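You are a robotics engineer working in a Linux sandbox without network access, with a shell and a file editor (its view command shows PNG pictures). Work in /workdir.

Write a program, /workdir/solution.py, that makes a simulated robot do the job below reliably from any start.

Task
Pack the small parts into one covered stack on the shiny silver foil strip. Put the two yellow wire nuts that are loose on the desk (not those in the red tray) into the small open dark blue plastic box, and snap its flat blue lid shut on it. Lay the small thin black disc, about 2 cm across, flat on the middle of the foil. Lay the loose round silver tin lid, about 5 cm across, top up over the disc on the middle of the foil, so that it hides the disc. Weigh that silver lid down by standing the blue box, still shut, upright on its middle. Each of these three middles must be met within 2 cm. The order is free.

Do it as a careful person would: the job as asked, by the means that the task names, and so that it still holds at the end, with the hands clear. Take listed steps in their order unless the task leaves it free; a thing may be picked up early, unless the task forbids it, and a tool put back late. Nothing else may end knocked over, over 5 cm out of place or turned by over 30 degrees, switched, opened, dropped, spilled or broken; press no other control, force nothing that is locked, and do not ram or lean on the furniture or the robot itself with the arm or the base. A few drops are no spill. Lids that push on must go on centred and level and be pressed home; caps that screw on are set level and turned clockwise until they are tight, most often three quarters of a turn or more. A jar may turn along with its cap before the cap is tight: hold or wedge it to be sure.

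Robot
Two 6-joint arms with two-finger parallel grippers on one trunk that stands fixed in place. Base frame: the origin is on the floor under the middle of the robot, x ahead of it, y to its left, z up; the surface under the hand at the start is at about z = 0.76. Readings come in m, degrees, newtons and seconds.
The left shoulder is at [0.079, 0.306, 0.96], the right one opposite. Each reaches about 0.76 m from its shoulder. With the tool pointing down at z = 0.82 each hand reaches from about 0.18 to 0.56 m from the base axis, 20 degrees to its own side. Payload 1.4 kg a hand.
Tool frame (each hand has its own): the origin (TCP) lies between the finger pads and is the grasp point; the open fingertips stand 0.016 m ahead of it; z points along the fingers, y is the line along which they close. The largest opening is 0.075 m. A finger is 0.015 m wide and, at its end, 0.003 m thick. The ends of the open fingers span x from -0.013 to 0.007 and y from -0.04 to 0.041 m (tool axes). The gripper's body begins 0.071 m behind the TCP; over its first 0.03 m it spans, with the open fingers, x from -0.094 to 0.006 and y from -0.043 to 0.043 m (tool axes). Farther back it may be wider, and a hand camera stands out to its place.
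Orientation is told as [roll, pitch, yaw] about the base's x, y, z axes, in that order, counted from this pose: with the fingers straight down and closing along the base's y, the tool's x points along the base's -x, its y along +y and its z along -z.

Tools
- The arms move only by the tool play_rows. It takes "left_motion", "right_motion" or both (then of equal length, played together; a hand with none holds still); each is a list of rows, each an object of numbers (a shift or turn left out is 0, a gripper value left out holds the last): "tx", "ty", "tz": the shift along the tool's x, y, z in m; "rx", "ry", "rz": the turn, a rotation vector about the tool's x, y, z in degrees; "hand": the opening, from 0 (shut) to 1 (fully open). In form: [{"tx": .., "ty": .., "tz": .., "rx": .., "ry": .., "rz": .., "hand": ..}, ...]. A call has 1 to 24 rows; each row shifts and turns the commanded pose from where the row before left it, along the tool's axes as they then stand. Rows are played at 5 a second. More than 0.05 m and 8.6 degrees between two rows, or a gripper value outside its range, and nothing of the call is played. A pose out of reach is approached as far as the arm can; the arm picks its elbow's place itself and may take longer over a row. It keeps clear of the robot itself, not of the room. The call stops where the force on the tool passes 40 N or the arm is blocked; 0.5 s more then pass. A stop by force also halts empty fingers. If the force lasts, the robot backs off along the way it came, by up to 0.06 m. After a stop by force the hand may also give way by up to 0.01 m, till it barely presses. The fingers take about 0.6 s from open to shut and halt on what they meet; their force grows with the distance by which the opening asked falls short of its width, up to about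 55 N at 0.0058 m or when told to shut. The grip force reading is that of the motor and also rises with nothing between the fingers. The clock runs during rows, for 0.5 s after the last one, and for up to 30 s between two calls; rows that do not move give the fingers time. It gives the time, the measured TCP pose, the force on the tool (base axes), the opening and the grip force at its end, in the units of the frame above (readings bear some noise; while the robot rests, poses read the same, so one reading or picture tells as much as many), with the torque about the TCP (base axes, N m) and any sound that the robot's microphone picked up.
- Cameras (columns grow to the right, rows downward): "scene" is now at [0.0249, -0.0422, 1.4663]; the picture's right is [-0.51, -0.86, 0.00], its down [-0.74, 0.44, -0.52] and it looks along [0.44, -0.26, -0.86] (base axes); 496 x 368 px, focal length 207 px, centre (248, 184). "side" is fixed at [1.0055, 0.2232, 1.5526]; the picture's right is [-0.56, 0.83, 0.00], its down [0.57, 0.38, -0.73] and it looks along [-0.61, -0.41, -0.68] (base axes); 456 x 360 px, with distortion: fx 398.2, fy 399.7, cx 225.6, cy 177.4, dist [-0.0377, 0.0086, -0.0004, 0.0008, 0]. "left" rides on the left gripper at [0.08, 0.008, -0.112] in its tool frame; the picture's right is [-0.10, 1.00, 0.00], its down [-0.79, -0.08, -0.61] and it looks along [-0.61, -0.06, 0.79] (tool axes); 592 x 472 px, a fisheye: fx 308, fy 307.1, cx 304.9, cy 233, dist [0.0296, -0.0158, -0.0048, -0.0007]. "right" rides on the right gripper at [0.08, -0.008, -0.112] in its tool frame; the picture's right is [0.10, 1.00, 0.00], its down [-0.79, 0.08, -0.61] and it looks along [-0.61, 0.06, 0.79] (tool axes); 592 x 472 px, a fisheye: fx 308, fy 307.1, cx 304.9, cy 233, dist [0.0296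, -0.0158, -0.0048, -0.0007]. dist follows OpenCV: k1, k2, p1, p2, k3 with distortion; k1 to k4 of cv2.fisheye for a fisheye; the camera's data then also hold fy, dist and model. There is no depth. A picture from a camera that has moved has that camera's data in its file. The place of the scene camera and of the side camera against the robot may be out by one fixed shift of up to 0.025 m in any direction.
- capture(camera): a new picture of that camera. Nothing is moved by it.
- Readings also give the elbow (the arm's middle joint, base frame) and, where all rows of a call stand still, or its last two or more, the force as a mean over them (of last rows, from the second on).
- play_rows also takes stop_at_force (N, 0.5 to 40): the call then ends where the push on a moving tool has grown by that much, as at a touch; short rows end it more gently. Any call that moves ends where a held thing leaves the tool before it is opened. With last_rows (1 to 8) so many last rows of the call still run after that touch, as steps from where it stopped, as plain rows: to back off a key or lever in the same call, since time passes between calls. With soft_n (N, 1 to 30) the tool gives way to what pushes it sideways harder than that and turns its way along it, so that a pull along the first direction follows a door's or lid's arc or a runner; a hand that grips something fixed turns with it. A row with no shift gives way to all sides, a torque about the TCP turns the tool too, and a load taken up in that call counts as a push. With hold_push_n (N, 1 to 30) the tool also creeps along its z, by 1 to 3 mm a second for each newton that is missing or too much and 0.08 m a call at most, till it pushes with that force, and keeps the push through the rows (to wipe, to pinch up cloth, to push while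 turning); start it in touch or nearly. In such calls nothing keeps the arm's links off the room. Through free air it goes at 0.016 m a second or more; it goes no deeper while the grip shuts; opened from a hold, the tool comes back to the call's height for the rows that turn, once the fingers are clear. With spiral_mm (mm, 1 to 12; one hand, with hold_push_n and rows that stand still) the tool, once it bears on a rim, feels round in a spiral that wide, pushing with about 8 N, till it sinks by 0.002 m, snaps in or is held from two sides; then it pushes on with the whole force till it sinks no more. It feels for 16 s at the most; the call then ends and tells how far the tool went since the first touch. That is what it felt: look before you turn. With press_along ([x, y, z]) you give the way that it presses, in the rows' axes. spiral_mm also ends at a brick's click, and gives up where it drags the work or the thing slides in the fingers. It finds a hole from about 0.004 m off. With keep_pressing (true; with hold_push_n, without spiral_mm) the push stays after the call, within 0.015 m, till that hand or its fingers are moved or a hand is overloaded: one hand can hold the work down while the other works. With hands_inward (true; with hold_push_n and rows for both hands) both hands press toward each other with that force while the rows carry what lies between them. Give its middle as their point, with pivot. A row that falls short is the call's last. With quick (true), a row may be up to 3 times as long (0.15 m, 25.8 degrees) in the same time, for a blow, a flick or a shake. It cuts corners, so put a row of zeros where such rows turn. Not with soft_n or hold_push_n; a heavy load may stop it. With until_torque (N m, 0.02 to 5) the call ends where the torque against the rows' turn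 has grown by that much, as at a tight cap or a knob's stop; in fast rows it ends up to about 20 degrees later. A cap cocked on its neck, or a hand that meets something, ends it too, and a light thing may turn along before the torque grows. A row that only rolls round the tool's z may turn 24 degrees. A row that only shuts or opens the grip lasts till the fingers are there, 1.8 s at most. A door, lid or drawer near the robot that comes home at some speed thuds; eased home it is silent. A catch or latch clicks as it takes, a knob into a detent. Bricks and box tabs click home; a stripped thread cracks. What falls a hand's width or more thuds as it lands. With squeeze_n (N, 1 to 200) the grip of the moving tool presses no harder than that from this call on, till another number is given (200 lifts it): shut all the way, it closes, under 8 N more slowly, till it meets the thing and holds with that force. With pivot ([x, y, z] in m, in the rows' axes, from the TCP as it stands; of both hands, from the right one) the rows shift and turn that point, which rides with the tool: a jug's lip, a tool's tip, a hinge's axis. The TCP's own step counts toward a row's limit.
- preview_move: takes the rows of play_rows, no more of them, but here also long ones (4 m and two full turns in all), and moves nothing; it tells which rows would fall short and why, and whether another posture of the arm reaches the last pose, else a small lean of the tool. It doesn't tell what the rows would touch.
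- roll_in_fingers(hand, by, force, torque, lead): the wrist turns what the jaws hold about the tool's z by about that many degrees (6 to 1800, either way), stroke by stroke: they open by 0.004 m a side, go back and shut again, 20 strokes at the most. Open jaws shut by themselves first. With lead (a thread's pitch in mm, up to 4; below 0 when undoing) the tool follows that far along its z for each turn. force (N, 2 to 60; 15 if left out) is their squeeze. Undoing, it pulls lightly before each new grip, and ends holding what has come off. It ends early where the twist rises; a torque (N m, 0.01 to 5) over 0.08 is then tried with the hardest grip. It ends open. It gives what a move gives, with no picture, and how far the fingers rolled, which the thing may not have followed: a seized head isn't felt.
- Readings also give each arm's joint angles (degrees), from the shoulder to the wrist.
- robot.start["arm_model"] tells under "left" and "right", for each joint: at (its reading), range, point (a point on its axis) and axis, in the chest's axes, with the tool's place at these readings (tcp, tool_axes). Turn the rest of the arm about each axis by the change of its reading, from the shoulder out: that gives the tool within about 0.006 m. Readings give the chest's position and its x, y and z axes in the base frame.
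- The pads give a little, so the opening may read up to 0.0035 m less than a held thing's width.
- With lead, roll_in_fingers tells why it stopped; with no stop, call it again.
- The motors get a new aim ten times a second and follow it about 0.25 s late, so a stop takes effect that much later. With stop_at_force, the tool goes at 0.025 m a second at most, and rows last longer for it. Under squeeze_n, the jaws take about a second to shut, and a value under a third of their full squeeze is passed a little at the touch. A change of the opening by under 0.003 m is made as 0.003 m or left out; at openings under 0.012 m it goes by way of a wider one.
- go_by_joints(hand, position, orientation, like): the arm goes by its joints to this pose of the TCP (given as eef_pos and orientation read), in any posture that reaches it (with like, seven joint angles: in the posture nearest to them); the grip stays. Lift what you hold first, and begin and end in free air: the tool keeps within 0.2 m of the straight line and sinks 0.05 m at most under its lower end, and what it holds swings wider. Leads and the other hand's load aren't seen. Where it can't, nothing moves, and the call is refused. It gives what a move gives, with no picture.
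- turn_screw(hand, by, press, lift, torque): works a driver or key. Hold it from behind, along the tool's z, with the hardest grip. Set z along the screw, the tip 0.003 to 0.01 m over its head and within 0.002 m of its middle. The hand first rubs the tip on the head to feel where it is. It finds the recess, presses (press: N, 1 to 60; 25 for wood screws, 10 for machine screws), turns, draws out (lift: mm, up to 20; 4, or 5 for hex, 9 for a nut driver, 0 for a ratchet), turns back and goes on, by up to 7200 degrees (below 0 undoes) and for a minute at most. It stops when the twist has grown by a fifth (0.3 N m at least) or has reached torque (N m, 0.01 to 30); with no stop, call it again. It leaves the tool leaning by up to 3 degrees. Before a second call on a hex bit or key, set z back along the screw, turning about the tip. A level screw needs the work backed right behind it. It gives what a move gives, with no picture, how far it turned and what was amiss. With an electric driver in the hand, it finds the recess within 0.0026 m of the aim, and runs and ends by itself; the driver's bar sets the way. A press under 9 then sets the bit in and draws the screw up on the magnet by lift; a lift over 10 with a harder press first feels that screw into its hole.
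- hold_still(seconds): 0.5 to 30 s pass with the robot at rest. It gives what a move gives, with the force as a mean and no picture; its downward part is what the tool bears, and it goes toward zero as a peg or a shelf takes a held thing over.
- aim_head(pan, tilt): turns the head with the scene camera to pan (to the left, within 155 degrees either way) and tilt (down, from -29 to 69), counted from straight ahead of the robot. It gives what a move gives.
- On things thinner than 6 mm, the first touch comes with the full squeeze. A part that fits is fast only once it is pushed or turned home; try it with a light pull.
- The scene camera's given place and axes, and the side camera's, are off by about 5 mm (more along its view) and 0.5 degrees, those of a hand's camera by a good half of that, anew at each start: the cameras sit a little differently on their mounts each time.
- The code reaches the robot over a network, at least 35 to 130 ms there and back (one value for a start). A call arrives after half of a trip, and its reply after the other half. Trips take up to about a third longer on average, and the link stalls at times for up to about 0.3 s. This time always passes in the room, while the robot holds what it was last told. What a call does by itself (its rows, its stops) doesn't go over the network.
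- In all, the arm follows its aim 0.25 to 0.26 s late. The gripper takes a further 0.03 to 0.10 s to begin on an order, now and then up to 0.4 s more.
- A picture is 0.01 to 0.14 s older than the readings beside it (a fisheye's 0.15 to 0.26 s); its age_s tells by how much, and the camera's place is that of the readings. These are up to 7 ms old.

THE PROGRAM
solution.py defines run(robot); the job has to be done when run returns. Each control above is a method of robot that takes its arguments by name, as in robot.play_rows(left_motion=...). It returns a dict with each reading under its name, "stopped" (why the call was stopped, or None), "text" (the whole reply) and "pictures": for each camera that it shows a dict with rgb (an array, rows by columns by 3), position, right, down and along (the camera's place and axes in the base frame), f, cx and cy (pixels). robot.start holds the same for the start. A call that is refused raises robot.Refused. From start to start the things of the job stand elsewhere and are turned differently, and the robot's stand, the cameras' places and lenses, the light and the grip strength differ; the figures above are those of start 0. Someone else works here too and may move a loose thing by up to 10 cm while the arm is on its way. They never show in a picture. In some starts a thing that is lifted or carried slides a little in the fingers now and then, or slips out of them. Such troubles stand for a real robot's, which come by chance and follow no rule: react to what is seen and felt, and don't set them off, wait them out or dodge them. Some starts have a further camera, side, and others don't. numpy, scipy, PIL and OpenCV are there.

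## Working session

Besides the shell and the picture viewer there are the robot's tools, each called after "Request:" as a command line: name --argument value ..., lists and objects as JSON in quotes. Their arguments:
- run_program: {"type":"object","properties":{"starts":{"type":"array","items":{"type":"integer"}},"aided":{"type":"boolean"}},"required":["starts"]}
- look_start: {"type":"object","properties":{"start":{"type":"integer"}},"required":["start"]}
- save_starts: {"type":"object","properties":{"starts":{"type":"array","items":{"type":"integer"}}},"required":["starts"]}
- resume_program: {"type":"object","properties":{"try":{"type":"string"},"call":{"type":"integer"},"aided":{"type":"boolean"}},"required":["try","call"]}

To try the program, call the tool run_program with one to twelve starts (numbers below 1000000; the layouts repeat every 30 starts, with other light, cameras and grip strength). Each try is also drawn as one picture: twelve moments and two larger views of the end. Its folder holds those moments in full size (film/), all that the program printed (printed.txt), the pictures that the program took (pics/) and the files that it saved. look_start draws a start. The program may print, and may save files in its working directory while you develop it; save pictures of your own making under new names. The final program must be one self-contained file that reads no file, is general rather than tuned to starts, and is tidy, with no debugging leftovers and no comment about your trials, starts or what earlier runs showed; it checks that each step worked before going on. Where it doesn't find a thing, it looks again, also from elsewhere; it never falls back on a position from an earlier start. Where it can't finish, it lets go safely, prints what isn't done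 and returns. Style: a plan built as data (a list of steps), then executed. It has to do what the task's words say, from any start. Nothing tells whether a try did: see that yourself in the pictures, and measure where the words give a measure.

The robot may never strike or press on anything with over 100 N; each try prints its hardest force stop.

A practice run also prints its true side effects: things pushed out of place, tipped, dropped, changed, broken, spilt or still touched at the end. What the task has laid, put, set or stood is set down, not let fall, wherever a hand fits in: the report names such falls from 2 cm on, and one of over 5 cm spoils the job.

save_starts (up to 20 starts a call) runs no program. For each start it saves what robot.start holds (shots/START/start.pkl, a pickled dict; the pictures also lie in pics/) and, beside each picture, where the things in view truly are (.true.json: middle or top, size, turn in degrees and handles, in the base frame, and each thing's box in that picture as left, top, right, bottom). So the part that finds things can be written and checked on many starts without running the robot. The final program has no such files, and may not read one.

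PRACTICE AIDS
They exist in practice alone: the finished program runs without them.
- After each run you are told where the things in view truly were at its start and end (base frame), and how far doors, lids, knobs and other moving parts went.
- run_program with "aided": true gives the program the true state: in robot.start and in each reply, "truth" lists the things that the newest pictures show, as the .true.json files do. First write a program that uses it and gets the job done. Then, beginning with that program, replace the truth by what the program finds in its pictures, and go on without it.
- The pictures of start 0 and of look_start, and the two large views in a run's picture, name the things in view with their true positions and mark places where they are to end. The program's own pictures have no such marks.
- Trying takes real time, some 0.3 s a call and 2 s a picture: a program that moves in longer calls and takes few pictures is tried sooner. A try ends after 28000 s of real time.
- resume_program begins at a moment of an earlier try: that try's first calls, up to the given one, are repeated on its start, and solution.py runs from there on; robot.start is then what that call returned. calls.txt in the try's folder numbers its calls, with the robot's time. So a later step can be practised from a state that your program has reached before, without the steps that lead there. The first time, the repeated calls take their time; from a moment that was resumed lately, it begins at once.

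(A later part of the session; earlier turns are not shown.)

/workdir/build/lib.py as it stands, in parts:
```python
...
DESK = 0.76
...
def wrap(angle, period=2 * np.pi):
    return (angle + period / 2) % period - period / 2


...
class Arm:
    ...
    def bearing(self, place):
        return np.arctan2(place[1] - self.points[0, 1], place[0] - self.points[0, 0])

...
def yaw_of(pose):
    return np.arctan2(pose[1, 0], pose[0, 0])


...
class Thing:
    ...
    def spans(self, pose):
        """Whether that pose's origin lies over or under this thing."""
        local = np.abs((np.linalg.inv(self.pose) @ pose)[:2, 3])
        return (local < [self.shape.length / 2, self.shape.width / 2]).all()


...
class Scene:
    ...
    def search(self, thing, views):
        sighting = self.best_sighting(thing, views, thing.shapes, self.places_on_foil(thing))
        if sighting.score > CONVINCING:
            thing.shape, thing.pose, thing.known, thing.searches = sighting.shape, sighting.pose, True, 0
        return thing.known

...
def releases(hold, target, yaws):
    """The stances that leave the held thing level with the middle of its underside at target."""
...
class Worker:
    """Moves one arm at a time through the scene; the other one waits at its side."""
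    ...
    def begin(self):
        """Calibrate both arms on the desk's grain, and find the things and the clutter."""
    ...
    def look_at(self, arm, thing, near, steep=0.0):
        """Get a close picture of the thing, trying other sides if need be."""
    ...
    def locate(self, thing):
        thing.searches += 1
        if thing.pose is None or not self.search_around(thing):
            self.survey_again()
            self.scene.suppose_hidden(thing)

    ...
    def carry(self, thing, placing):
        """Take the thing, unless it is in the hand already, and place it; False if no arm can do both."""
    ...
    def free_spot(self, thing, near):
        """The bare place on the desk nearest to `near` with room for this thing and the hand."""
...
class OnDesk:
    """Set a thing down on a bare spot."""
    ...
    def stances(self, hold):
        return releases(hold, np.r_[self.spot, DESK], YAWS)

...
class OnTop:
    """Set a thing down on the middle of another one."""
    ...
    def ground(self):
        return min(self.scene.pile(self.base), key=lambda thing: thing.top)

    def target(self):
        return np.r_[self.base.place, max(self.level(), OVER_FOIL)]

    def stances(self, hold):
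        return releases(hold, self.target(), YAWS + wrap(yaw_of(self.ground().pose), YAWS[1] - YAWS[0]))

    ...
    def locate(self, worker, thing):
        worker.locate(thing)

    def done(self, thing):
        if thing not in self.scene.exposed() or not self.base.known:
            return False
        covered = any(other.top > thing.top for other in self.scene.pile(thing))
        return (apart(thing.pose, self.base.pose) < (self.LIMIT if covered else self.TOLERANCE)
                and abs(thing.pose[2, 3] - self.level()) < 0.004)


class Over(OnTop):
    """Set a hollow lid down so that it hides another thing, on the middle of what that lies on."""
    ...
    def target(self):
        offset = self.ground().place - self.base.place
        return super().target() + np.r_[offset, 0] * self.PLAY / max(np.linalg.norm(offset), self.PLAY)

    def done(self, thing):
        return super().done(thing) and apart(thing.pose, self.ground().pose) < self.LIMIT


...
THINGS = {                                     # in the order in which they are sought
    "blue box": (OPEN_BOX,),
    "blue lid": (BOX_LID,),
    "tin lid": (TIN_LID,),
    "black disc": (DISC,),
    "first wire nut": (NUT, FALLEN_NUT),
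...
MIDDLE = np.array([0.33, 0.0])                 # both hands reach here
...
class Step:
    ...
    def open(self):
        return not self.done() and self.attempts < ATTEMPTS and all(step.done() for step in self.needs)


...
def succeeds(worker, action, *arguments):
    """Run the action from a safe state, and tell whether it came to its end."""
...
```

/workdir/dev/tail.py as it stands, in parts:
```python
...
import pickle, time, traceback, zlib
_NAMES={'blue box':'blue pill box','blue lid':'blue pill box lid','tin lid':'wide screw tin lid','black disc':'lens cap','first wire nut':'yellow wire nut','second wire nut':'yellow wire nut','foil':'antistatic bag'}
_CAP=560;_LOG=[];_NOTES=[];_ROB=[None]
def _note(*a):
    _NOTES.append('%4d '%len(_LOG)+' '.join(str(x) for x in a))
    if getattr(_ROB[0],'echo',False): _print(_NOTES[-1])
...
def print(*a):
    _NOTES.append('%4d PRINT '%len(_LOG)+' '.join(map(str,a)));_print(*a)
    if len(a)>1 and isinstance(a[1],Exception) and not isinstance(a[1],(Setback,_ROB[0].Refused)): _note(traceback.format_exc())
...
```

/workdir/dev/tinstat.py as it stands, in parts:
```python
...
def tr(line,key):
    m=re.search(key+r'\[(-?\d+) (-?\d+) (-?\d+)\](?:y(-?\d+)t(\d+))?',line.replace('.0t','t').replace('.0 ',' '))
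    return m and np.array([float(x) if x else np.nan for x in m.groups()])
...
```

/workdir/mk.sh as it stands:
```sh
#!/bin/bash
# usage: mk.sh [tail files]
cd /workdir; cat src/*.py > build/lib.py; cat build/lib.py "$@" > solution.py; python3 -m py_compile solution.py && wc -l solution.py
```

```bash
cd /workdir; cat > dev/cycle.py <<'EOF'

# ======== harness: repeated tin placings
_CAP=900;_VAR=[0]
def _st(s,hold):
    if not _VAR[0]: return OnTop.stances(s,hold)
    fy=yaw_of(s.ground().pose)
    return releases(hold,s.target(),[wrap(fy,np.pi)+k*np.pi for k in (-1,0,1)])
Over.stances=_st
def _run(robot):
    things = {name: Thing(name, shapes) for name, shapes in THINGS.items()}
    worker = Worker(robot, list(things.values()));worker.begin()
    disc,tin,foil=things['black disc'],things['tin lid'],things['foil']
    a=Step(disc,OnTop(worker.scene,foil),[]);b=Step(tin,Over(worker.scene,disc),[a])
    def off(w):
        if not w.scene.hold and not tin.known: w.locate(tin)
        w.carry(tin,OnDesk(w.free_spot(tin,MIDDLE)));disc.known=True
        w.look_at(w.busy,disc,np.r_[disc.place,DESK,w.busy.bearing(disc.place)/2,0])
    for cycle in range(12):
        _VAR[0]=cycle%2;_note('VAR',_VAR[0]*0.09)
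        for arm in worker.arms: arm.shunned.clear()
        for _ in range(3):
            if not a.done(): succeeds(worker,attempt,a,[tin])
        succeeds(worker,attempt,b,[])
        for _ in range(3):
            if worker.scene.hold or tin.pose is None or foil.spans(tin.pose): succeeds(worker,off)
        if cycle%3==2 and disc.known: succeeds(worker,lambda w:w.carry(disc,OnDesk(w.free_spot(disc,MIDDLE))))
    succeeds(worker,Worker.stand_down,Worker.put_away)
EOF
./mk.sh dev/tail.py dev/cycle.py
```

```text
1917 solution.py
```

Request:
run_program --starts '[0,29,13,17,24,18]' --aided true

```text
start 0: the program ran to its end; ended at 1344 s after 897 calls; force stops 1, the hardest at 40 N; side effects: none; picture: runs/034_start0/film.png
truly, at the start (base frame, m): yellow wire nut middle [0.392, 0.072, 0.769], turned -41.0 degrees; blue pill box middle [0.376, -0.158, 0.781], turned -135.0 degrees; yellow wire nut middle [0.291, -0.127, 0.769], turned -74.0 degrees; lens cap middle [0.326, -0.078, 0.763], turned -115.0 degrees; antistatic bag middle [0.208, -0.123, 0.767], its own corners [[0.245, -0.056, 0.761], [0.144, -0.163, 0.76], [0.171, -0.188, 0.771], [0.271, -0.083, 0.774]], 100% lying open; wide screw tin lid middle [0.29, -0.021, 0.765], turned -135.0 degrees; blue pill box lid middle [0.24, -0.212, 0.763], turned -135.0 degrees; extension cord middle [0.314, -0.408, 0.766]; screw bag middle [0.413, -0.287, 0.765], its own corners [[0.37, -0.264, 0.765], [0.389, -0.33, 0.764], [0.453, -0.31, 0.765], [0.434, -0.246, 0.766]], 100% lying open; mounting screw middle [0.41, -0.3, 0.762], turned -27.0 degrees; mounting screw middle [0.413, -0.29, 0.763], turned -32.0 degrees; mounting screw middle [0.417, -0.28, 0.763], turned -39.0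 degrees; long screwdriver middle [0.427, -0.385, 0.771], turned 22.0 degrees; clamp strap middle [0.467, -0.313, 0.785], slid to 0.0001 (shut 0.002, open 0.0); white dimmer knob middle [0.508, -0.259, 0.814], turned to -0.0 degrees (shut 0.0, open 300.0); wire stripper middle [0.421, -0.422, 0.765], turned 23.0 degrees
truly, at the end (base frame, m): yellow wire nut middle [0.392, 0.072, 0.769], turned -41.0 degrees; blue pill box middle [0.376, -0.158, 0.781], turned -135.0 degrees; yellow wire nut middle [0.291, -0.127, 0.769], turned -74.0 degrees; lens cap middle [0.379, -0.02, 0.763], turned 25.0 degrees; antistatic bag middle [0.202, -0.111, 0.767], its own corners [[0.247, -0.049, 0.761], [0.132, -0.143, 0.76], [0.157, -0.171, 0.771], [0.269, -0.079, 0.774]], 100% lying open; wide screw tin lid middle [0.318, 0.019, 0.765], turned 28.0 degrees; extension cord middle [0.314, -0.408, 0.766]; long screwdriver middle [0.427, -0.385, 0.771], turned 22.0 degrees; extension cord middle [0.189, -0.476, 0.764]; wire stripper middle [0.421, -0.422, 0.765], turned 23.0 degrees; wire stripper handle middle [0.408, -0.449, 0.765], turned to 0.0 degrees (shut 0.0, open 18.0); spinner wheel middle [0.408, -0.501, 0.767], turned to -0.0 degrees (shut 0.0, open 360.0); fidget spinner middle [0.408, -0.501, 0.767], turned -31.0 degrees; screw bag middle [0.413, -0.287, 0.765], its own corners [[0.37, -0.264, 0.765], [0.389, -0.33, 0.764], [0.453, -0.31, 0.765], [0.434, -0.246, 0.766]], 100% lying open; blue wire spool middle [0.407, -0.551, 0.78], turned -135.0 degrees; cord label card middle [0.361, -0.564, 0.76], its own corners [[0.361, -0.515, 0.76], [0.311, -0.558, 0.76], [0.36, -0.614, 0.76], [0.41, -0.57, 0.76]], 100% lying open
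truly, parts that move: clamp strap slides from 2 (shut) to 0 (open) mm: 0.1 at the start, 0.1 to 0.1 on the way, 0.1 at the end; white dimmer knob turns from 0 (shut) to 300 (open) degrees: -0 at the start, -0 to -0 on the way, -0 at the end; wire stripper handle turns from 0 (shut) to 18 (open) degrees: 0 at the start, 0 to 0 on the way, 0 at the end; spinner wheel turns from 0 (shut) to 360 (open) degrees: -0 at the start, -0 to -0 on the way, -0 at the end; second plate screw turns from 1080 (shut) to 0 (open) degrees: 1080 at the start, 1080 to 1080 on the way, 1080 at the end; first plate screw turns from 1080 (shut) to 0 (open) degrees: 1080 at the start, 1080 to 1080 on the way, 1080 at the end; near clamp screw turns from 720 (shut) to 0 (open) degrees: 0 at the start, 0 to 0 on the way, 0 at the end; far clamp screw turns from 720 (shut) to 0 (open) degrees: 0 at the start, 0 to 0 on the way, 0 at the end
Setback: the tin lid has moved
Setback: the right arm was stopped: stopped in row 4 (right hand): the force on the tool passed its limit at 40 N (the readings are from after the stop); the commanded pose is now the measured one
Setback: the tin lid is not where it was
Setback: the black disc is not where it was
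Setback: the fingers missed the tin lid
Setback: the black disc is not where it was
Setback: the tin lid is not where it was
Setback: the black disc is not where it was

start 29: the program ran to its end; ended at 1289 s after 901 calls; force stops 1, the hardest at 89 N; side effects: lens cap is still touched; foil bag is still touched; picture: runs/034_start29/film.png
truly, at the start (base frame, m): yellow wire nut middle [0.571, 0.047, 0.769], turned -92.0 degrees; blue pill box middle [0.31, -0.078, 0.781], turned -135.0 degrees; yellow wire nut middle [0.452, 0.011, 0.769], turned -127.0 degrees; lens cap middle [0.323, -0.158, 0.763], turned -40.0 degrees; antistatic bag middle [0.208, -0.123, 0.767], its own corners [[0.245, -0.056, 0.761], [0.144, -0.163, 0.76], [0.171, -0.188, 0.771], [0.271, -0.083, 0.774]], 100% lying open; wide screw tin lid middle [0.29, -0.021, 0.765], turned -135.0 degrees; blue pill box lid middle [0.24, -0.212, 0.763], turned -135.0 degrees; screw bag middle [0.413, -0.287, 0.765], its own corners [[0.37, -0.264, 0.765], [0.389, -0.33, 0.764], [0.453, -0.31, 0.765], [0.434, -0.246, 0.766]], 100% lying open; extension cord middle [0.314, -0.408, 0.766]; long screwdriver middle [0.427, -0.385, 0.771], turned 22.0 degrees; clamp strap middle [0.467, -0.313, 0.785], slid to 0.0001 (shut 0.002, open 0.0); white dimmer knob middle [0.508, -0.259, 0.814], turned to -0.0 degrees (shut 0.0, open 300.0); white dimmer middle [0.508, -0.259, 0.793], turned -127.0 degrees; wire stripper middle [0.421, -0.422, 0.765], turned 23.0 degrees; white metal box middle [0.503, -0.265, 0.78], turned -127.0 degrees; wire stripper handle middle [0.408, -0.449, 0.765], turned to 0.0 degrees (shut 0.0, open 18.0)
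truly, at the end (base frame, m): yellow wire nut middle [0.571, 0.047, 0.769], turned -92.0 degrees; blue pill box middle [0.31, -0.078, 0.781], turned -135.0 degrees; yellow wire nut middle [0.452, 0.011, 0.769], turned -127.0 degrees; lens cap middle [0.206, -0.129, 0.768], turned 77.0 degrees; antistatic bag middle [0.205, -0.128, 0.764], its own corners [[0.241, -0.061, 0.766], [0.141, -0.168, 0.762], [0.17, -0.193, 0.766], [0.267, -0.09, 0.768]], 100% lying open; wide screw tin lid middle [0.321, 0.023, 0.765], turned 26.0 degrees; blue pill box lid middle [0.24, -0.212, 0.763], turned -135.0 degrees; extension cord middle [0.314, -0.408, 0.766]; long screwdriver middle [0.427, -0.385, 0.771], turned 22.0 degrees; extension cord middle [0.189, -0.476, 0.764]; wire stripper middle [0.421, -0.422, 0.765], turned 23.0 degrees; wire stripper handle middle [0.408, -0.449, 0.765], turned to 0.0 degrees (shut 0.0, open 18.0); screw bag middle [0.413, -0.287, 0.765], its own corners [[0.37, -0.264, 0.765], [0.389, -0.33, 0.764], [0.453, -0.31, 0.765], [0.434, -0.246, 0.766]], 100% lying open; mounting screw middle [0.417, -0.28, 0.763], turned -39.0 degrees; mounting screw middle [0.413, -0.29, 0.763], turned -32.0 degrees; spinner wheel middle [0.408, -0.501, 0.767], turned to -0.0 degrees (shut 0.0, open 360.0)
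truly, parts that move: clamp strap slides from 2 (shut) to 0 (open) mm: 0.1 at the start, 0.1 to 0.1 on the way, 0.1 at the end; white dimmer knob turns from 0 (shut) to 300 (open) degrees: -0 at the start, -0 to -0 on the way, -0 at the end; wire stripper handle turns from 0 (shut) to 18 (open) degrees: 0 at the start, 0 to 0 on the way, 0 at the end; spinner wheel turns from 0 (shut) to 360 (open) degrees: -0 at the start, -0 to -0 on the way, -0 at the end; second plate screw turns from 1080 (shut) to 0 (open) degrees: 1080 at the start, 1080 to 1080 on the way, 1080 at the end; first plate screw turns from 1080 (shut) to 0 (open) degrees: 1080 at the start, 1080 to 1080 on the way, 1080 at the end; near clamp screw turns from 720 (shut) to 0 (open) degrees: 0 at the start, 0 to 0 on the way, 0 at the end; far clamp screw turns from 720 (shut) to 0 (open) degrees: 0 at the start, 0 to 0 on the way, 0 at the end
Setback: the right arm was stopped: stopped in row 4 (right hand): the held thing left the tool; the commanded pose is now the measured one
Setback: the right arm was stopped: stopped in row 4 (right hand): the held thing left the tool; the commanded pose is now the measured one
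Setback: the right arm was stopped: stopped in row 3 (right hand): the force on the tool passed its limit at 89 N (the readings are from after the stop); the commanded pose is now the measured one
Setback: the black disc is not where it was
Setback: the black disc is not where it was
Setback: the black disc is not where it was
Setback: the tin lid is not where it was
Setback: the black disc is not where it was
Setback: the right arm was stopped: stopped in row 4 (right hand): the held thing left the tool; the commanded pose is now the measured one
Setback: the hand has met something on its way down
Setback: the tin lid is not where it was
Setback: the black disc is not where it was
CRASH ~~~~~~~~^^^^^^^
  File "solution.py", line 260, in play
    self.note(self.robot.play_rows(**{self.side + "_motion": self.rows_through(part)}))
              ~~~~~~~~~~~~~~~~~~~~^^^^^^^^^^^^^^^^^^^^^^^^^^^^^^^^^^^^^^^^^^^^^^^^^^^^
  File "solution.py", line 1832, in g
    if len(_LOG)>_CAP: raise KeyboardInterrupt('cap')
                       ^^^^^^^^^^^^^^^^^^^^^^^^^^^^^^
KeyboardInterrupt: cap

start 13: the program ran to its end; ended at 1462 s after 901 calls; force stops 0; side effects: none; picture: runs/034_start13/film.png
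truly, at the start (base frame, m): yellow wire nut middle [0.421, 0.11, 0.769], turned 53.0 degrees; blue pill box middle [0.317, -0.071, 0.781], turned -135.0 degrees; yellow wire nut middle [0.334, 0.004, 0.769], turned 61.0 degrees; lens cap middle [0.431, -0.003, 0.763], turned 141.0 degrees; antistatic bag middle [0.208, -0.123, 0.767], its own corners [[0.245, -0.056, 0.761], [0.144, -0.163, 0.76], [0.171, -0.188, 0.771], [0.271, -0.083, 0.774]], 100% lying open; wide screw tin lid middle [0.29, -0.021, 0.765], turned -135.0 degrees; screw bag middle [0.413, -0.287, 0.765], its own corners [[0.37, -0.264, 0.765], [0.389, -0.33, 0.764], [0.453, -0.31, 0.765], [0.434, -0.246, 0.766]], 100% lying open; mounting screw middle [0.413, -0.29, 0.763], turned -32.0 degrees; mounting screw middle [0.417, -0.28, 0.763], turned -39.0 degrees; blue pill box lid middle [0.24, -0.212, 0.763], turned -135.0 degrees; white dimmer knob middle [0.508, -0.259, 0.814], turned to -0.0 degrees (shut 0.0, open 300.0); clamp strap middle [0.467, -0.313, 0.785], slid to 0.0001 (shut 0.002, open 0.0); long screwdriver middle [0.428, -0.385, 0.771], turned 22.0 degrees; white dimmer middle [0.508, -0.259, 0.793], turned -127.0 degrees; extension cord middle [0.314, -0.408, 0.766]; white metal box middle [0.503, -0.265, 0.78], turned -127.0 degrees
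truly, at the end (base frame, m): yellow wire nut middle [0.421, 0.11, 0.769], turned 53.0 degrees; blue pill box middle [0.317, -0.071, 0.781], turned -135.0 degrees; yellow wire nut middle [0.334, 0.004, 0.769], turned 61.0 degrees; lens cap middle [0.192, -0.091, 0.763], turned 54.0 degrees; antistatic bag middle [0.213, -0.115, 0.765], its own corners [[0.242, -0.052, 0.762], [0.15, -0.147, 0.76], [0.176, -0.175, 0.768], [0.272, -0.077, 0.77]], 99% lying open; wide screw tin lid middle [0.185, -0.086, 0.765], turned 57.0 degrees; blue pill box lid middle [0.24, -0.212, 0.763], turned -135.0 degrees; screw bag middle [0.413, -0.287, 0.765], its own corners [[0.37, -0.264, 0.765], [0.389, -0.33, 0.764], [0.453, -0.31, 0.765], [0.434, -0.246, 0.766]], 100% lying open; mounting screw middle [0.417, -0.28, 0.763], turned -39.0 degrees; mounting screw middle [0.413, -0.29, 0.763], turned -32.0 degrees; mounting screw middle [0.41, -0.299, 0.762], turned -27.0 degrees; extension cord middle [0.314, -0.408, 0.766]; near clamp screw middle [0.458, -0.306, 0.787], turned to 0.0 degrees (shut 720.0, open 0.0); clamp strap middle [0.467, -0.313, 0.785], slid to 0.0001 (shut 0.002, open 0.0); white dimmer knob middle [0.508, -0.259, 0.814], turned to -0.0 degrees (shut 0.0, open 300.0); white dimmer middle [0.508, -0.259, 0.793], turned -127.0 degrees
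truly, parts that move: white dimmer knob turns from 0 (shut) to 300 (open) degrees: -0 at the start, -0 to -0 on the way, -0 at the end; clamp strap slides from 2 (shut) to 0 (open) mm: 0.1 at the start, 0.1 to 0.1 on the way, 0.1 at the end; wire stripper handle turns from 0 (shut) to 18 (open) degrees: 0 at the start, 0 to 0 on the way, 0 at the end; spinner wheel turns from 0 (shut) to 360 (open) degrees: -0 at the start, -0 to -0 on the way, -0 at the end; second plate screw turns from 1080 (shut) to 0 (open) degrees: 1080 at the start, 1080 to 1080 on the way, 1080 at the end; first plate screw turns from 1080 (shut) to 0 (open) degrees: 1080 at the start, 1080 to 1080 on the way, 1080 at the end; near clamp screw turns from 720 (shut) to 0 (open) degrees: 0 at the start, 0 to 0 on the way, 0 at the end; far clamp screw turns from 720 (shut) to 0 (open) degrees: 0 at the start, 0 to 0 on the way, 0 at the end
Setback: the black disc is not where it was
Setback: the fingers missed the tin lid
Setback: the tin lid is not where it was
Setback: the tin lid is not where it was
Setback: the tin lid was not found
Setback: the tin lid is not where it was
Setback: the tin lid is not where it was
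Setback: the tin lid is not where it was
Setback: the black disc is not where it was
Setback: the black disc was not found
CRASH    view = self.picture(arm)
  File "solution.py", line 1270, in picture
    self.views[arm] = View(arm, self.robot.capture(camera=arm.side)["pictures"][arm.side])
                                ~~~~~~~~~~~~~~~~~~^^^^^^^^^^^^^^^^^
  File "solution.py", line 1832, in g
    if len(_LOG)>_CAP: raise KeyboardInterrupt('cap')
                       ^^^^^^^^^^^^^^^^^^^^^^^^^^^^^^
KeyboardInterrupt: cap

start 17: the program ran to its end; ended at 1200 s after 847 calls; force stops 0; side effects: lens cap tipped; picture: runs/034_start17/film.png
truly, at the start (base frame, m): yellow wire nut middle [0.409, -0.131, 0.769], turned 133.0 degrees; blue pill box middle [0.32, -0.101, 0.781], turned -135.0 degrees; yellow wire nut middle [0.433, -0.088, 0.769], turned 37.0 degrees; lens cap middle [0.328, 0.033, 0.763], turned -25.0 degrees; antistatic bag middle [0.208, -0.123, 0.767], its own corners [[0.245, -0.056, 0.761], [0.144, -0.163, 0.76], [0.171, -0.188, 0.771], [0.271, -0.083, 0.774]], 100% lying open; wide screw tin lid middle [0.29, -0.021, 0.765], turned -135.0 degrees; blue pill box lid middle [0.24, -0.212, 0.763], turned -135.0 degrees; screw bag middle [0.413, -0.287, 0.765], its own corners [[0.37, -0.264, 0.765], [0.389, -0.33, 0.764], [0.453, -0.31, 0.765], [0.434, -0.246, 0.766]], 100% lying open; mounting screw middle [0.41, -0.299, 0.762], turned -27.0 degrees; extension cord middle [0.314, -0.408, 0.766]; clamp strap middle [0.467, -0.313, 0.785], slid to 0.0001 (shut 0.002, open 0.0); white dimmer knob middle [0.508, -0.259, 0.814], turned to -0.0 degrees (shut 0.0, open 300.0); long screwdriver middle [0.428, -0.385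, 0.771], turned 22.0 degrees; white dimmer middle [0.508, -0.259, 0.793], turned -127.0 degrees; white metal box middle [0.503, -0.265, 0.78], turned -127.0 degrees; wire stripper middle [0.421, -0.422, 0.765], turned 23.0 degrees
truly, at the end (base frame, m): yellow wire nut middle [0.409, -0.131, 0.769], turned 133.0 degrees; blue pill box middle [0.32, -0.101, 0.781], turned -135.0 degrees; yellow wire nut middle [0.433, -0.088, 0.769], turned 37.0 degrees; lens cap middle [0.28, 0.0, 0.763], turned 124.0 degrees; antistatic bag middle [0.21, -0.111, 0.767], its own corners [[0.26, -0.068, 0.764], [0.144, -0.125, 0.768], [0.167, -0.157, 0.77], [0.271, -0.105, 0.767]], 91% lying open; wide screw tin lid middle [0.358, -0.001, 0.765], turned -105.0 degrees; extension cord middle [0.314, -0.408, 0.766]; long screwdriver middle [0.428, -0.385, 0.771], turned 22.0 degrees; extension cord middle [0.189, -0.476, 0.764]; wire stripper middle [0.421, -0.422, 0.765], turned 23.0 degrees; wire stripper handle middle [0.408, -0.449, 0.765], turned to 0.0 degrees (shut 0.0, open 18.0); spinner wheel middle [0.408, -0.501, 0.767], turned to -0.0 degrees (shut 0.0, open 360.0); fidget spinner middle [0.408, -0.501, 0.767], turned -31.0 degrees; screw bag middle [0.413, -0.287, 0.765], its own corners [[0.37, -0.264, 0.765], [0.389, -0.33, 0.764], [0.453, -0.31, 0.765], [0.434, -0.246, 0.766]], 100% lying open; blue wire spool middle [0.407, -0.551, 0.78], turned -135.0 degrees; blue pill box lid middle [0.24, -0.212, 0.763], turned -135.0 degrees
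truly, parts that move: clamp strap slides from 2 (shut) to 0 (open) mm: 0.1 at the start, 0.1 to 0.1 on the way, 0.1 at the end; white dimmer knob turns from 0 (shut) to 300 (open) degrees: -0 at the start, -0 to -0 on the way, -0 at the end; wire stripper handle turns from 0 (shut) to 18 (open) degrees: 0 at the start, 0 to 0 on the way, 0 at the end; spinner wheel turns from 0 (shut) to 360 (open) degrees: -0 at the start, -0 to -0 on the way, -0 at the end; second plate screw turns from 1080 (shut) to 0 (open) degrees: 1080 at the start, 1080 to 1080 on the way, 1080 at the end; first plate screw turns from 1080 (shut) to 0 (open) degrees: 1080 at the start, 1080 to 1080 on the way, 1080 at the end; near clamp screw turns from 720 (shut) to 0 (open) degrees: 0 at the start, 0 to 0 on the way, 0 at the end; far clamp screw turns from 720 (shut) to 0 (open) degrees: 0 at the start, 0 to 0 on the way, 0 at the end
Setback: the black disc is not where it was
Setback: the fingers missed the black disc
Setback: the right arm was stopped: stopped in row 4 (right hand): the held thing left the tool; the commanded pose is now the measured one
Setback: the right arm was stopped: stopped in row 4 (right hand): the held thing left the tool; the commanded pose is now the measured one
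Setback: the right arm was stopped: stopped in row 4 (right hand): the held thing left the tool; the commanded pose is now the measured one
Setback: the fingers missed the black disc

start 24: the program ran to its end; ended at 1042 s after 705 calls; force stops 1, the hardest at 50 N; side effects: none; picture: runs/034_start24/film.png
truly, at the start (base frame, m): yellow wire nut middle [0.239, 0.171, 0.769], turned -32.0 degrees; blue pill box middle [0.318, -0.041, 0.781], turned -90.0 degrees; yellow wire nut middle [0.362, 0.017, 0.769], turned 45.0 degrees; lens cap middle [0.285, 0.116, 0.763], turned -78.0 degrees; antistatic bag middle [0.234, -0.14, 0.767], its own corners [[0.213, -0.066, 0.761], [0.217, -0.214, 0.76], [0.254, -0.212, 0.771], [0.25, -0.067, 0.774]], 100% lying open; wide screw tin lid middle [0.22, -0.01, 0.765], turned -90.0 degrees; blue pill box lid middle [0.32, -0.18, 0.763], turned -90.0 degrees; screw bag middle [0.495, -0.111, 0.765], its own corners [[0.448, -0.125, 0.765], [0.509, -0.158, 0.764], [0.54, -0.099, 0.765], [0.481, -0.067, 0.766]], 100% lying open; mounting screw middle [0.502, -0.122, 0.762], turned 18.0 degrees; black patch cable middle [0.433, 0.291, 0.763]; wide screw tin middle [0.311, 0.372, 0.779], turned -109.0 degrees; white dimmer knob middle [0.542, -0.024, 0.814], turned to -0.0 degrees (shut 0.0, open 300.0); white dimmer middle [0.542, -0.024, 0.793], turned -82.0 degrees; loyalty card middle [0.474, 0.064, 0.76], turned -101.0 degrees; desk display middle [0.516, 0.245, 0.81], turned -34.0 degrees; clamp strap middle [0.552, -0.091, 0.785], slid to 0.0001 (shut 0.002, open 0.0)
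truly, at the end (base frame, m): yellow wire nut middle [0.239, 0.171, 0.769], turned -32.0 degrees; blue pill box middle [0.318, -0.041, 0.781], turned -90.0 degrees; yellow wire nut middle [0.362, 0.017, 0.769], turned 45.0 degrees; lens cap middle [0.254, -0.138, 0.763], turned 139.0 degrees; antistatic bag middle [0.224, -0.14, 0.768], its own corners [[0.2, -0.067, 0.761], [0.209, -0.215, 0.76], [0.247, -0.211, 0.771], [0.237, -0.067, 0.774]], 100% lying open; wide screw tin lid middle [0.298, 0.049, 0.765], turned -40.0 degrees; narrow screw tin lid middle [0.25, 0.45, 0.793], turned -90.0 degrees; narrow screw tin middle [0.25, 0.45, 0.777], turned -90.0 degrees; wide screw tin middle [0.311, 0.372, 0.779], turned -109.0 degrees; extension cord middle [0.47, -0.403, 0.764]; black patch cable middle [0.433, 0.291, 0.763]; patch cable plug middle [0.441, 0.525, 0.763], turned 165.0 degrees; blue pill box lid middle [0.32, -0.18, 0.763], turned -90.0 degrees; extension cord middle [0.51, -0.266, 0.766]; extension cord socket middle [0.542, -0.493, 0.772], turned 20.0 degrees; desk display middle [0.516, 0.245, 0.81], turned -34.0 degrees
truly, parts that move: white dimmer knob turns from 0 (shut) to 300 (open) degrees: -0 at the start, -0 to -0 on the way, -0 at the end; clamp strap slides from 2 (shut) to 0 (open) mm: 0.1 at the start, 0.1 to 0.1 on the way, 0.1 at the end; second plate screw turns from 1080 (shut) to 0 (open) degrees: 1080 at the start, 1080 to 1080 on the way, 1080 at the end; near clamp screw turns from 720 (shut) to 0 (open) degrees: 0 at the start, 0 to 0 on the way, 0 at the end; first plate screw turns from 1080 (shut) to 0 (open) degrees: 1080 at the start, 1080 to 1080 on the way, 1080 at the end
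Setback: the right arm was stopped: stopped in row 4 (right hand): the held thing left the tool; the commanded pose is now the measured one
Setback: the right arm was stopped: stopped in row 4 (right hand): the held thing left the tool; the commanded pose is now the measured one
Setback: the right arm was stopped: stopped in row 3 (right hand): the force on the tool passed its limit at 50 N (the readings are from after the stop); the commanded pose is now the measured one
Setback: the black disc is not where it was

start 18: the program ran to its end; ended at 719 s after 445 calls; force stops 1, the hardest at 40 N; side effects: foil bag was pushed out of place; picture: runs/034_start18/film.png
truly, at the start (base frame, m): yellow wire nut middle [0.299, 0.12, 0.769], turned -27.0 degrees; blue pill box middle [0.335, -0.021, 0.781], turned -90.0 degrees; yellow wire nut middle [0.314, 0.055, 0.769], turned -18.0 degrees; lens cap middle [0.301, 0.182, 0.763], turned 76.0 degrees; antistatic bag middle [0.234, -0.09, 0.767], its own corners [[0.213, -0.016, 0.761], [0.217, -0.164, 0.76], [0.254, -0.162, 0.771], [0.25, -0.017, 0.774]], 100% lying open; wide screw tin lid middle [0.22, 0.04, 0.765], turned -90.0 degrees; wide screw tin middle [0.277, 0.286, 0.779], turned -151.0 degrees; blue pill box lid middle [0.32, -0.13, 0.763], turned -90.0 degrees; black patch cable middle [0.433, 0.341, 0.763]; desk display middle [0.516, 0.295, 0.81], turned -34.0 degrees; plastic vial middle [0.513, 0.209, 0.764], turned -86.0 degrees; loyalty card middle [0.474, 0.114, 0.76], turned -101.0 degrees; screw bag middle [0.495, -0.061, 0.765], its own corners [[0.448, -0.075, 0.765], [0.509, -0.108, 0.764], [0.54, -0.049, 0.765], [0.481, -0.017, 0.766]], 100% lying open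; patch cable plug middle [0.561, 0.221, 0.763], turned 86.0 degrees; narrow screw tin lid middle [0.25, 0.5, 0.793], turned -90.0 degrees; white dimmer knob middle [0.542, 0.026, 0.814], turned to -0.0 degrees (shut 0.0, open 300.0)
truly, at the end (base frame, m): yellow wire nut middle [0.299, 0.12, 0.769], turned -27.0 degrees; blue pill box middle [0.314, 0.0, 0.781], turned -87.0 degrees; yellow wire nut middle [0.314, 0.055, 0.769], turned -18.0 degrees; lens cap middle [0.247, -0.067, 0.763], turned 110.0 degrees; antistatic bag middle [0.227, -0.019, 0.77], its own corners [[0.18, 0.039, 0.764], [0.232, -0.093, 0.772], [0.267, -0.078, 0.784], [0.215, 0.052, 0.777]], 100% lying open; wide screw tin lid middle [0.399, -0.044, 0.765], turned 100.0 degrees; narrow screw tin lid middle [0.25, 0.5, 0.793], turned -90.0 degrees; narrow screw tin middle [0.25, 0.5, 0.777], turned -90.0 degrees; wide screw tin middle [0.277, 0.286, 0.779], turned -151.0 degrees; black patch cable middle [0.433, 0.341, 0.763]; extension cord middle [0.47, -0.353, 0.764]; patch cable plug middle [0.441, 0.575, 0.763], turned 165.0 degrees; desk display middle [0.516, 0.295, 0.81], turned -34.0 degrees; extension cord socket middle [0.542, -0.443, 0.772], turned 20.0 degrees; blue pill box lid middle [0.32, -0.13, 0.763], turned -90.0 degrees; string light bundle middle [0.496, -0.612, 0.782], turned -78.0 degrees
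truly, parts that move: white dimmer knob turns from 0 (shut) to 300 (open) degrees: -0 at the start, -0 to -0 on the way, -0 at the end; clamp strap slides from 2 (shut) to 0 (open) mm: 0.1 at the start, 0.1 to 0.1 on the way, 0.1 at the end; near clamp screw turns from 720 (shut) to 0 (open) degrees: 0 at the start, 0 to 0 on the way, 0 at the end; second plate screw turns from 1080 (shut) to 0 (open) degrees: 1080 at the start, 1080 to 1080 on the way, 1080 at the end; first plate screw turns from 1080 (shut) to 0 (open) degrees: 1080 at the start, 1080 to 1080 on the way, 1080 at the end
Setback: the left arm was stopped: stopped in row 3 (left hand): the force on the tool passed its limit at 40 N (the readings are from after the stop); the commanded pose is now the measured one
Setback: the right arm was stopped: stopped in row 4 (right hand): the held thing left the tool; the commanded pose is now the measured one
Setback: the left arm was stopped: stopped in row 5 (left hand): the held thing left the tool; the commanded pose is now the measured one
Setback: the hand has met something on its way down
Setback: the tin lid has moved
Setback: the right arm was stopped: stopped in row 4 (right hand): the held thing left the tool; the commanded pose is now the measured one
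Setback: the left arm was stopped: stopped in row 7 (left hand): the held thing left the tool; the commanded pose is now the measured one
Setback: the black disc was not found
Setback: the left arm was stopped: stopped in row 6 (left hand): the held thing left the tool; the commanded pose is now the measured one
Setback: the black disc is not where it was
Setback: the black disc is not where it was
Setback: the left arm has no way there
Setback: the black disc was not found
Setback: the black disc was not found
Setback: the black disc was not found
Setback: the black disc was not found
Setback: the black disc was not found
Setback: the black disc was not found
Setback: the black disc was not found
Setback: the black disc was not found
Setback: the black disc was not found
Setback: the black disc was not found
Setback: the black disc was not found
Setback: the black disc was not found
Setback: the black disc was not found
Setback: the black disc was not found
Setback: the black disc was not found
Setback: the black disc was not found
Setback: the black disc was not found
Setback: the black disc was not found
Setback: the black disc was not found
Setback: the black disc was not found
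Setback: the black disc was not found
Setback: the black disc was not found
Setback: the black disc was not found
Setback: the black disc was not found
Setback: the black disc was not found
Setback: the black disc was not found
Setback: the black disc was not found
Setback: the black disc was not found
Setback: the black disc was not found
Setback: the black disc was not found
Setback: the black disc was not found
Setback: the black disc was not found
Setback: the black disc was not found
```

```bash
cd /workdir; cat > dev/events.py <<'EOF'
import re,glob,sys
for f in sorted(glob.glob('runs/%s_*/notes.txt'%sys.argv[1])):
    plan=rel=grip=low='';fy=0;var=''
    for l in open(f):
        if ' VAR ' in l: var=l.split()[-1]
        m=re.search(r'foil\[[^\]]*\]y(-?[\d.]+)',l)
        if m and 'mine' in l: fy=float(m.group(1))
        if 'PLAN' in l: plan=re.sub(r"[(),']",'',l.split('PLAN')[1]).strip();rel=grip=''
        if 'release [' in l: rel=l.split('release')[1].strip()
        if ' grip ' in l: grip=l.split('grip')[1].strip()
        if 'PRINT' in l and not re.search('not found|not where',l):
            print(f.split('/')[1][4:],l.split()[0],'fy%.0f'%fy,plan,'|',rel,'|',grip,'|',re.sub(r'the (left|right) arm was stopped: stopped in|\(.*?\)|; the comm.*|the force on the tool passed its limit','',l.split('Setback:')[-1]).strip())
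EOF
python3 dev/events.py 034; python3 dev/tinstat.py 034 | cut -c5-125
```

```text
start0 148 fy45 tin lid Over right [321 22 762][0 -12] 0.051 1.1 |  |  | the tin lid has moved
start0 318 fy47 tin lid OnDesk right [207 -119 766][45 -24] 0.051 2.6 | [319 20 766][-30 -24] 2.1 | 0 -> 0.0494 | row 4 :  at 40 N
start0 430 fy42 tin lid OnDesk right [203 -110 766][-45 -24] 0.051 3.1 |  | 0.071 -> 0.0715 | the fingers missed the tin lid
start13 339 fy51 tin lid OnDesk right [214 -117 764][-30 0] 0.051 1.5 |  | 0.071 -> 0.0709 | the fingers missed the tin lid
start13 901 fy48 black disc OnDesk left [214 -116 764][-30 0] 0.022 0.2 |  | 0.075 -> 0.0749 | 901 PRINT CRASH    view = self.picture
start17 254 fy46 black disc OnTop left [228 -123 761][-45 0] 0.022 1.4 |  | 0.042 -> 0.042 | the fingers missed the black disc
start17 390 fy45 tin lid OnDesk right [213 -123 765][-45 -12] 0.051 2.3 | [360 -0 764][105 -12] 1.1 | 0 -> 0.0492 | row 4 : the held thing left the tool
start17 505 fy32 tin lid OnDesk right [204 -123 764][0 0] 0.051 6.3 | [360 -0 763][45 -0] 0.0 | 0 -> 0.0496 | row 4 : the held thing left the tool
start17 554 fy39 black disc OnTop right [205 -131 766][-45 -24] 0.022 4.1 | [193 -133 769][-36 -24] 3.1 | 0 -> 0.0208 | row 4 : the held thing left the tool
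start17 622 fy37 black disc OnTop right [192 -135 768][-45 -36] 0.022 4.0 |  | 0.042 -> 0.0424 | the fingers missed the black disc
start18 134 fy92 tin lid OnDesk left [236 -89 764][0 0] 0.051 0.4 | [400 41 763][-75 0] 0.2 | 0 -> 0.0528 | row 3 :  at 40 N
start18 160 fy91 tin lid OnDesk right [239 -82 764][0 0] 0.051 0.3 | [400 40 762][135 -0] 1.5 | 0 -> 0.049 | row 4 : the held thing left the tool
start18 189 fy95 tin lid OnDesk left [252 -86 766][-135 24] 0.051 3.8 | [400 40 768][-60 24] 1.7 | 0 -> 0.0486 | row 5 : the held thing left the tool
start18 212 fy97 tin lid Over left [256 -83 764][45 0] 0.051 3.4 |  |  | the hand has met something on its way down
start18 221 fy97 tin lid OnDesk right [257 -83 764][45 0] 0.051 0.6 |  |  | the tin lid has moved
start18 234 fy97 tin lid OnDesk right [253 -87 766][150 24] 0.051 3.9 | [400 40 764][45 24] 1.6 | 0 -> 0.0498 | row 4 : the held thing left the tool
start18 263 fy99 tin lid OnDesk left [251 -87 764][-60 0] 0.051 6.0 | [399 42 759][-60 -0] 3.1 | 0 -> 0.049 | row 7 : the held thing left the tool
start18 288 fy115 tin lid OnDesk left [241 -8 768][-120 36] 0.051 2.7 | [400 40 766][-60 36] 2.5 | 0 -> 0.049 | row 6 : the held thing left the tool
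start18 444 fy110 black disc OnTop left [399 40 761][-105 0] 0.022 0.4 |  | 0.075 -> 0.0749 | the left arm has no way there
start24 132 fy90 tin lid OnDesk right [231 -143 764][0 0] 0.051 0.2 | [299 39 761][60 -0] 0.0 | 0 -> 0.05 | row 4 : the held thing left the tool
start24 453 fy88 tin lid OnDesk right [228 -143 764][0 0] 0.051 0.2 | [300 39 761][60 0] 0.0 | 0 -> 0.05 | row 4 : the held thing left the tool
start24 570 fy92 tin lid OnDesk right [220 -141 764][0 0] 0.051 0.2 | [297 38 761][30 -1] 0.2 | 0 -> 0.0492 | row 3 :  at 50 N
start29 177 fy48 tin lid OnDesk right [211 -125 766][-45 -24] 0.051 3.1 | [320 19 765][120 -25] 2.3 | 0 -> 0.0488 | row 4 : the held thing left the tool
start29 200 fy47 tin lid OnDesk right [206 -121 764][15 0] 0.051 6.2 | [319 19 763][45 -0] 0.0 | 0 -> 0.0491 | row 4 : the held thing left the tool
start29 357 fy47 tin lid OnDesk right [206 -120 766][-45 -24] 0.051 3.1 | [321 18 763][120 -24] 2.2 | 0 -> 0.0491 | row 3 :  at 89 N
start29 807 fy45 tin lid OnDesk right [207 -134 766][-45 -24] 0.051 3.1 | [321 19 765][120 -24] 2.2 | 0 -> 0.0499 | row 4 : the held thing left the tool
start29 827 fy47 tin lid OnDesk right [205 -138 764][0 0] 0.051 6.3 |  |  | the hand has met something on its way down
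start29 901 fy47 black disc OnTop left [216 -124 764][-30 0] 0.022 0.2 | [205 -128 766][-28 -0] 1.2 | 0 -> 0.0211 | 901 PRINT CRASH ~~~~~~~~^^^^^^^
start0 0 420    ang   -0 lean -24 disc [0. 0.]      tin [-1. -2.]  foil [0. 0.]    off  8.2  5.1 tilt 5 z 764 0.2 -1.0 0.
start13 0 209   ang   -0 lean -12 disc [ 1. -0.]    tin [-9. -1.]  foil [1. 1.]    off  3.2  0.0 tilt 3 z 765 -1.6 -0.7 -
start13 0 327   ang   -0 lean -12 disc [0. 0.]      tin [-8. -1.]  foil [0. 0.]    off  2.2  2.0 tilt 4 z 765 0.3 0.7 0.2
start17 0 118   ang   -0 lean -12 disc [-0. -3.]    tin [ 2. -1.]  foil [ 1. -1.]  off  1.4  2.8 tilt 4 z 765 -0.1 1.4 0.
start17 0 207   ang   -0 lean -12 disc [1. 1.]      tin [0. 0.]    foil [0. 0.]    off  6.4  2.2 tilt 4 z 765 -0.4 0.2 -0
start17 0 335   ang   -0 lean -12 disc [0. 0.]      tin [1. 1.]    foil [0. 0.]    off  8.9  9.2 tilt 176 z 765 0.3 1.0 0
start24 0 121   ang    0 lean -12 disc [0. 0.]      tin [ 9. -5.]  foil [0. 0.]    off  2.8  2.0 tilt 4 z 765 0.5 1.6 0.0
start24 0 236   ang    0 lean   0 disc [-2.  4.]    tin [10. -6.]  foil [1. 1.]    off  5.0  3.0 tilt 3 z 765 -0.6 -0.7 0
start24 0 387   ang    0 lean   0 disc [-1. -0.]    tin [ 7. -6.]  foil [0. 0.]    off  4.2  2.2 tilt 4 z 765 -0.0 -1.1 1
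start24 0 559   ang   -0 lean  -0 disc [-1.  0.]    tin [ 9. -5.]  foil [0. 0.]    off  3.6  3.6 tilt 4 z 765 -1.1 1.6 0.
start29 0 256   ang   -0 lean -12 disc [ 1. -1.]    tin [2. 3.]    foil [0. 0.]    off  8.1  3.6 tilt 3 z 764 -1.1 0.5 -0
start29 0 429   ang    0 lean -24 disc [-6.  1.]    tin [-0. -3.]  foil [0. 0.]    off 13.0  7.3 tilt 3 z 764 -0.3 -0.2 1
start29 0 602   ang   -0 lean -24 disc [1. 1.]      tin [1. 1.]    foil [0. 0.]    off  4.5  1.0 tilt 3 z 765 -0.2 -0.8 0
start29 0 693   ang    0 lean -24 disc [13. -4.]    tin [9. 5.]    foil [4. 2.]    off 14.9  8.2 tilt 6 z 764 -0.3 1.6 0.
start17 0 664   ang   60 lean  -0 disc [-2. -3.]    tin [-3.  1.]  foil [-1. -1.]  off 27.2 28.2 tilt 176 z 764 -0.7 -0.6
start17 0 780   ang   60 lean  -0 disc [0. 0.]      tin [1. 1.]    foil [0. 0.]    off 24.7 24.6 tilt 175 z 765 0.7 0.8 0
start0 0 121    ang   90 lean -12 disc [0. 0.]      tin [-1. -0.]  foil [0. 0.]    off  1.0  5.1 tilt 3 z 765 -0.5 -0.6 0
start0 0 170    ang   90 lean -12 disc [5. 1.]      tin [-1. -2.]  foil [ 1. -0.]  off  8.1  1.4 tilt 2 z 764 -0.7 -1.2 0
start0 0 306    ang   75 lean -13 disc [0. 0.]      tin [-0. -1.]  foil [0. 0.]    off  2.0  2.0 tilt 4 z 765 0.1 -1.0 -0
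start0 0 685    ang   90 lean -12 disc [0. 0.]      tin [-1. -2.]  foil [0. 0.]    off  2.2  1.0 tilt 4 z 765 0.0 -0.2 0.
start0 0 813    ang   90 lean -12 disc [0. 0.]      tin [-1. -2.]  foil [1. 1.]    off  1.4  1.0 tilt 3 z 765 0.2 -1.4 0.
start13 0 121   ang   75 lean   0 disc [0. 0.]      tin [-7. -1.]  foil [0. 0.]    off  0.0  2.2 tilt 3 z 765 0.1 0.5 -0.
start17 0 494   ang   90 lean -12 disc [ 1. -1.]    tin [1. 1.]    foil [-1.  1.]  off 14.9 13.6 tilt 174 z 765 -1.0 0.1 
start18 0 117   ang  -90 lean  -0 disc [0. 0.]      tin [0. 1.]    foil [0. 0.]    off  1.0  2.0 tilt 3 z 765 -0.9 0.1 -0
start29 0 119   ang  -90 lean -12 disc [-1.  1.]    tin [2. 2.]    foil [0. 0.]    off  3.6  1.0 tilt 3 z 765 -1.8 0.1 0.
start0 90 262   ang   90 lean -12 disc [0. 0.]      tin [ 0. -1.]  foil [0. 0.]    off  2.0  2.2 tilt 4 z 765 1.6 0.1 0.9
start0 90 353   ang   90 lean -12 disc [1. 8.]      tin [11.  4.]  foil [1. 1.]    off 10.0 11.4 tilt 4 z 765 -0.1 0.3 0.
start0 90 596   ang   90 lean -12 disc [17.  2.]    tin [ 9. -2.]  foil [3. 2.]    off 12.8  3.0 tilt 3 z 765 0.4 0.0 0.6
start0 90 770   ang   90 lean -24 disc [0. 0.]      tin [-1. -2.]  foil [0. 0.]    off  1.4  3.6 tilt 3 z 765 0.4 -0.3 0.
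start0 90 856   ang   90 lean -12 disc [0. 0.]      tin [-0. -2.]  foil [1. 1.]    off  1.4  0.0 tilt 3 z 765 1.2 -0.5 -0
start13 90 165  ang  -90 lean -12 disc [0. 0.]      tin [-7. -1.]  foil [0. 0.]    off  1.0  3.6 tilt 3 z 765 -0.7 -0.9 -
start13 90 286  ang   90 lean -12 disc [0. 0.]      tin [-6.  1.]  foil [0. 0.]    off  3.2  6.1 tilt 3 z 765 0.1 0.2 -0.
start17 90 162  ang  -90 lean -12 disc [6. 0.]      tin [-1.  1.]  foil [1. 1.]    off  7.8  2.2 tilt 3 z 765 -1.3 0.3 0.
start17 90 289  ang   90 lean  -0 disc [0. 1.]      tin [1. 1.]    foil [-1.  1.]  off  7.0  8.2 tilt 175 z 765 1.0 -0.8 
start17 90 379  ang   90 lean -12 disc [0. 0.]      tin [0. 3.]    foil [0. 0.]    off  8.9 10.6 tilt 174 z 765 -1.6 0.2 
start24 90 190  ang   90 lean  12 disc [-1.  0.]    tin [ 9. -6.]  foil [0. 0.]    off  4.1  3.0 tilt 3 z 765 -0.4 0.1 -0
start24 90 343  ang  -90 lean  24 disc [0. 0.]      tin [10. -6.]  foil [0. 0.]    off  3.0  2.2 tilt 4 z 765 -1.2 -0.4 -
start24 90 441  ang  -90 lean  -0 disc [-0.  1.]    tin [ 7. -8.]  foil [0. 0.]    off  5.7  2.2 tilt 4 z 764 1.1 -0.1 -0
start29 90 163  ang   90 lean -12 disc [-1.  1.]    tin [2. 3.]    foil [0. 0.]    off  3.6  2.0 tilt 3 z 765 -0.3 0.1 -0
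start29 90 344  ang   90 lean -12 disc [-1. -1.]    tin [2. 4.]    foil [-1.  1.]  off  1.4  4.2 tilt 3 z 765 -0.9 0.8 0.
start29 90 649  ang  -90 lean -12 disc [0. 0.]      tin [1. 1.]    foil [0. 0.]    off  8.1  4.1 tilt 1 z 764 0.8 -0.4 0.
start29 90 793  ang  -90 lean -12 disc [1. 1.]      tin [-1.  1.]  foil [0. 0.]    off  2.8  1.4 tilt 3 z 765 0.8 -0.0 0.
```

```bash
cd /workdir; cat > dev/finalstat.py <<'EOF'
import re,glob,sys,numpy as np
exec(open('dev/tinstat.py').read().split('rows=[]')[0])
out=[]
for f in sorted(sum([glob.glob('runs/%s_*/notes.txt'%r) for r in sys.argv[1:]],[])):
    L=open(f).read().split('\n');T=[l for l in L if ' truth ' in l]
    if len(T)<2: continue
    F=[x for x in (tr(l,'bag') for l in T) if x is not None]
    d0,d1,t0,t1,b=tr(T[-2],'cap'),tr(T[-1],'cap'),tr(T[-2],'tin lid'),tr(T[-1],'tin lid'),tr(T[-1],r'box')
    if any(x is None for x in (d0,d1,t0,t1,b)): continue
    n=lambda v:np.linalg.norm(v[:2]);low=[l for l in L if 'lowered err' in l][-1]
    out.append((n(d1-F[-1]),n(t1-F[-1]),n(b-t1),n(d1-d0),n(t1-t0),float(re.findall(r'-?[\d.]+',low.split('err')[1])[2]),f.split('/')[1]))
for o in sorted(out)[::-1][:14]: print('disc %4.1f tin %4.1f box %4.1f | by box: disc %4.1f tin %4.1f  zerr %.1f %s'%o)
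a=np.array([o[:6] for o in out]);print(len(a),np.percentile(a,[50,90,100],axis=0).round(1))
for lo,hi in((-9,0),(0,0.6),(0.6,9)):
    m=(a[:,5]>=lo)&(a[:,5]<hi);print(lo,hi,m.sum(),a[m,3].mean().round(1),a[m,4].mean().round(1))
EOF
python3 dev/finalstat.py 021 022 023 025 026 032
```

```text
disc 16.6 tin  7.8 box  2.2 | by box: disc  1.4 tin  1.0  zerr -0.5 032_start60
disc 12.6 tin  8.2 box  2.0 | by box: disc 12.0 tin  1.0  zerr 0.0 026_start47
disc 12.0 tin  4.0 box  2.2 | by box: disc 10.8 tin  0.0  zerr -0.7 022_start16
disc  9.5 tin  1.4 box  2.0 | by box: disc 10.3 tin  1.4  zerr 0.3 032_start61
disc  8.5 tin  3.2 box  1.0 | by box: disc  4.2 tin  1.0  zerr -0.5 025_start41
disc  8.5 tin  3.2 box  2.2 | by box: disc  5.8 tin  3.2  zerr -0.3 026_start53
disc  8.5 tin  2.2 box  1.0 | by box: disc  8.9 tin  1.0  zerr 1.0 022_start10
disc  8.1 tin  0.0 box  2.2 | by box: disc  1.0 tin  2.2  zerr -0.1 021_start13
disc  7.3 tin  6.0 box  2.8 | by box: disc  2.0 tin  1.0  zerr -0.7 026_start54
disc  7.2 tin  4.0 box  1.0 | by box: disc 12.1 tin  1.0  zerr 0.1 022_start18
disc  7.1 tin  4.1 box  1.0 | by box: disc  0.0 tin  0.0  zerr 0.7 026_start48
disc  6.4 tin  4.1 box  2.0 | by box: disc  3.6 tin  1.0  zerr -0.4 032_start59
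disc  6.4 tin  2.2 box  1.4 | by box: disc  7.6 tin  1.0  zerr -0.7 032_start57
disc  6.0 tin  8.1 box  2.2 | by box: disc  0.0 tin  0.0  zerr 0.1 021_start12
47 [[  3.2   3.2   2.    0.    1.    0. ]
 [  8.5   6.4   2.9   8.1   2.1   0.7]
 [ 16.6   8.2 146.6  12.1   3.6   1. ]]
-9 0 22 2.6 1.2
0 0.6 16 2.3 0.9
0.6 9 9 1.2 0.6
```

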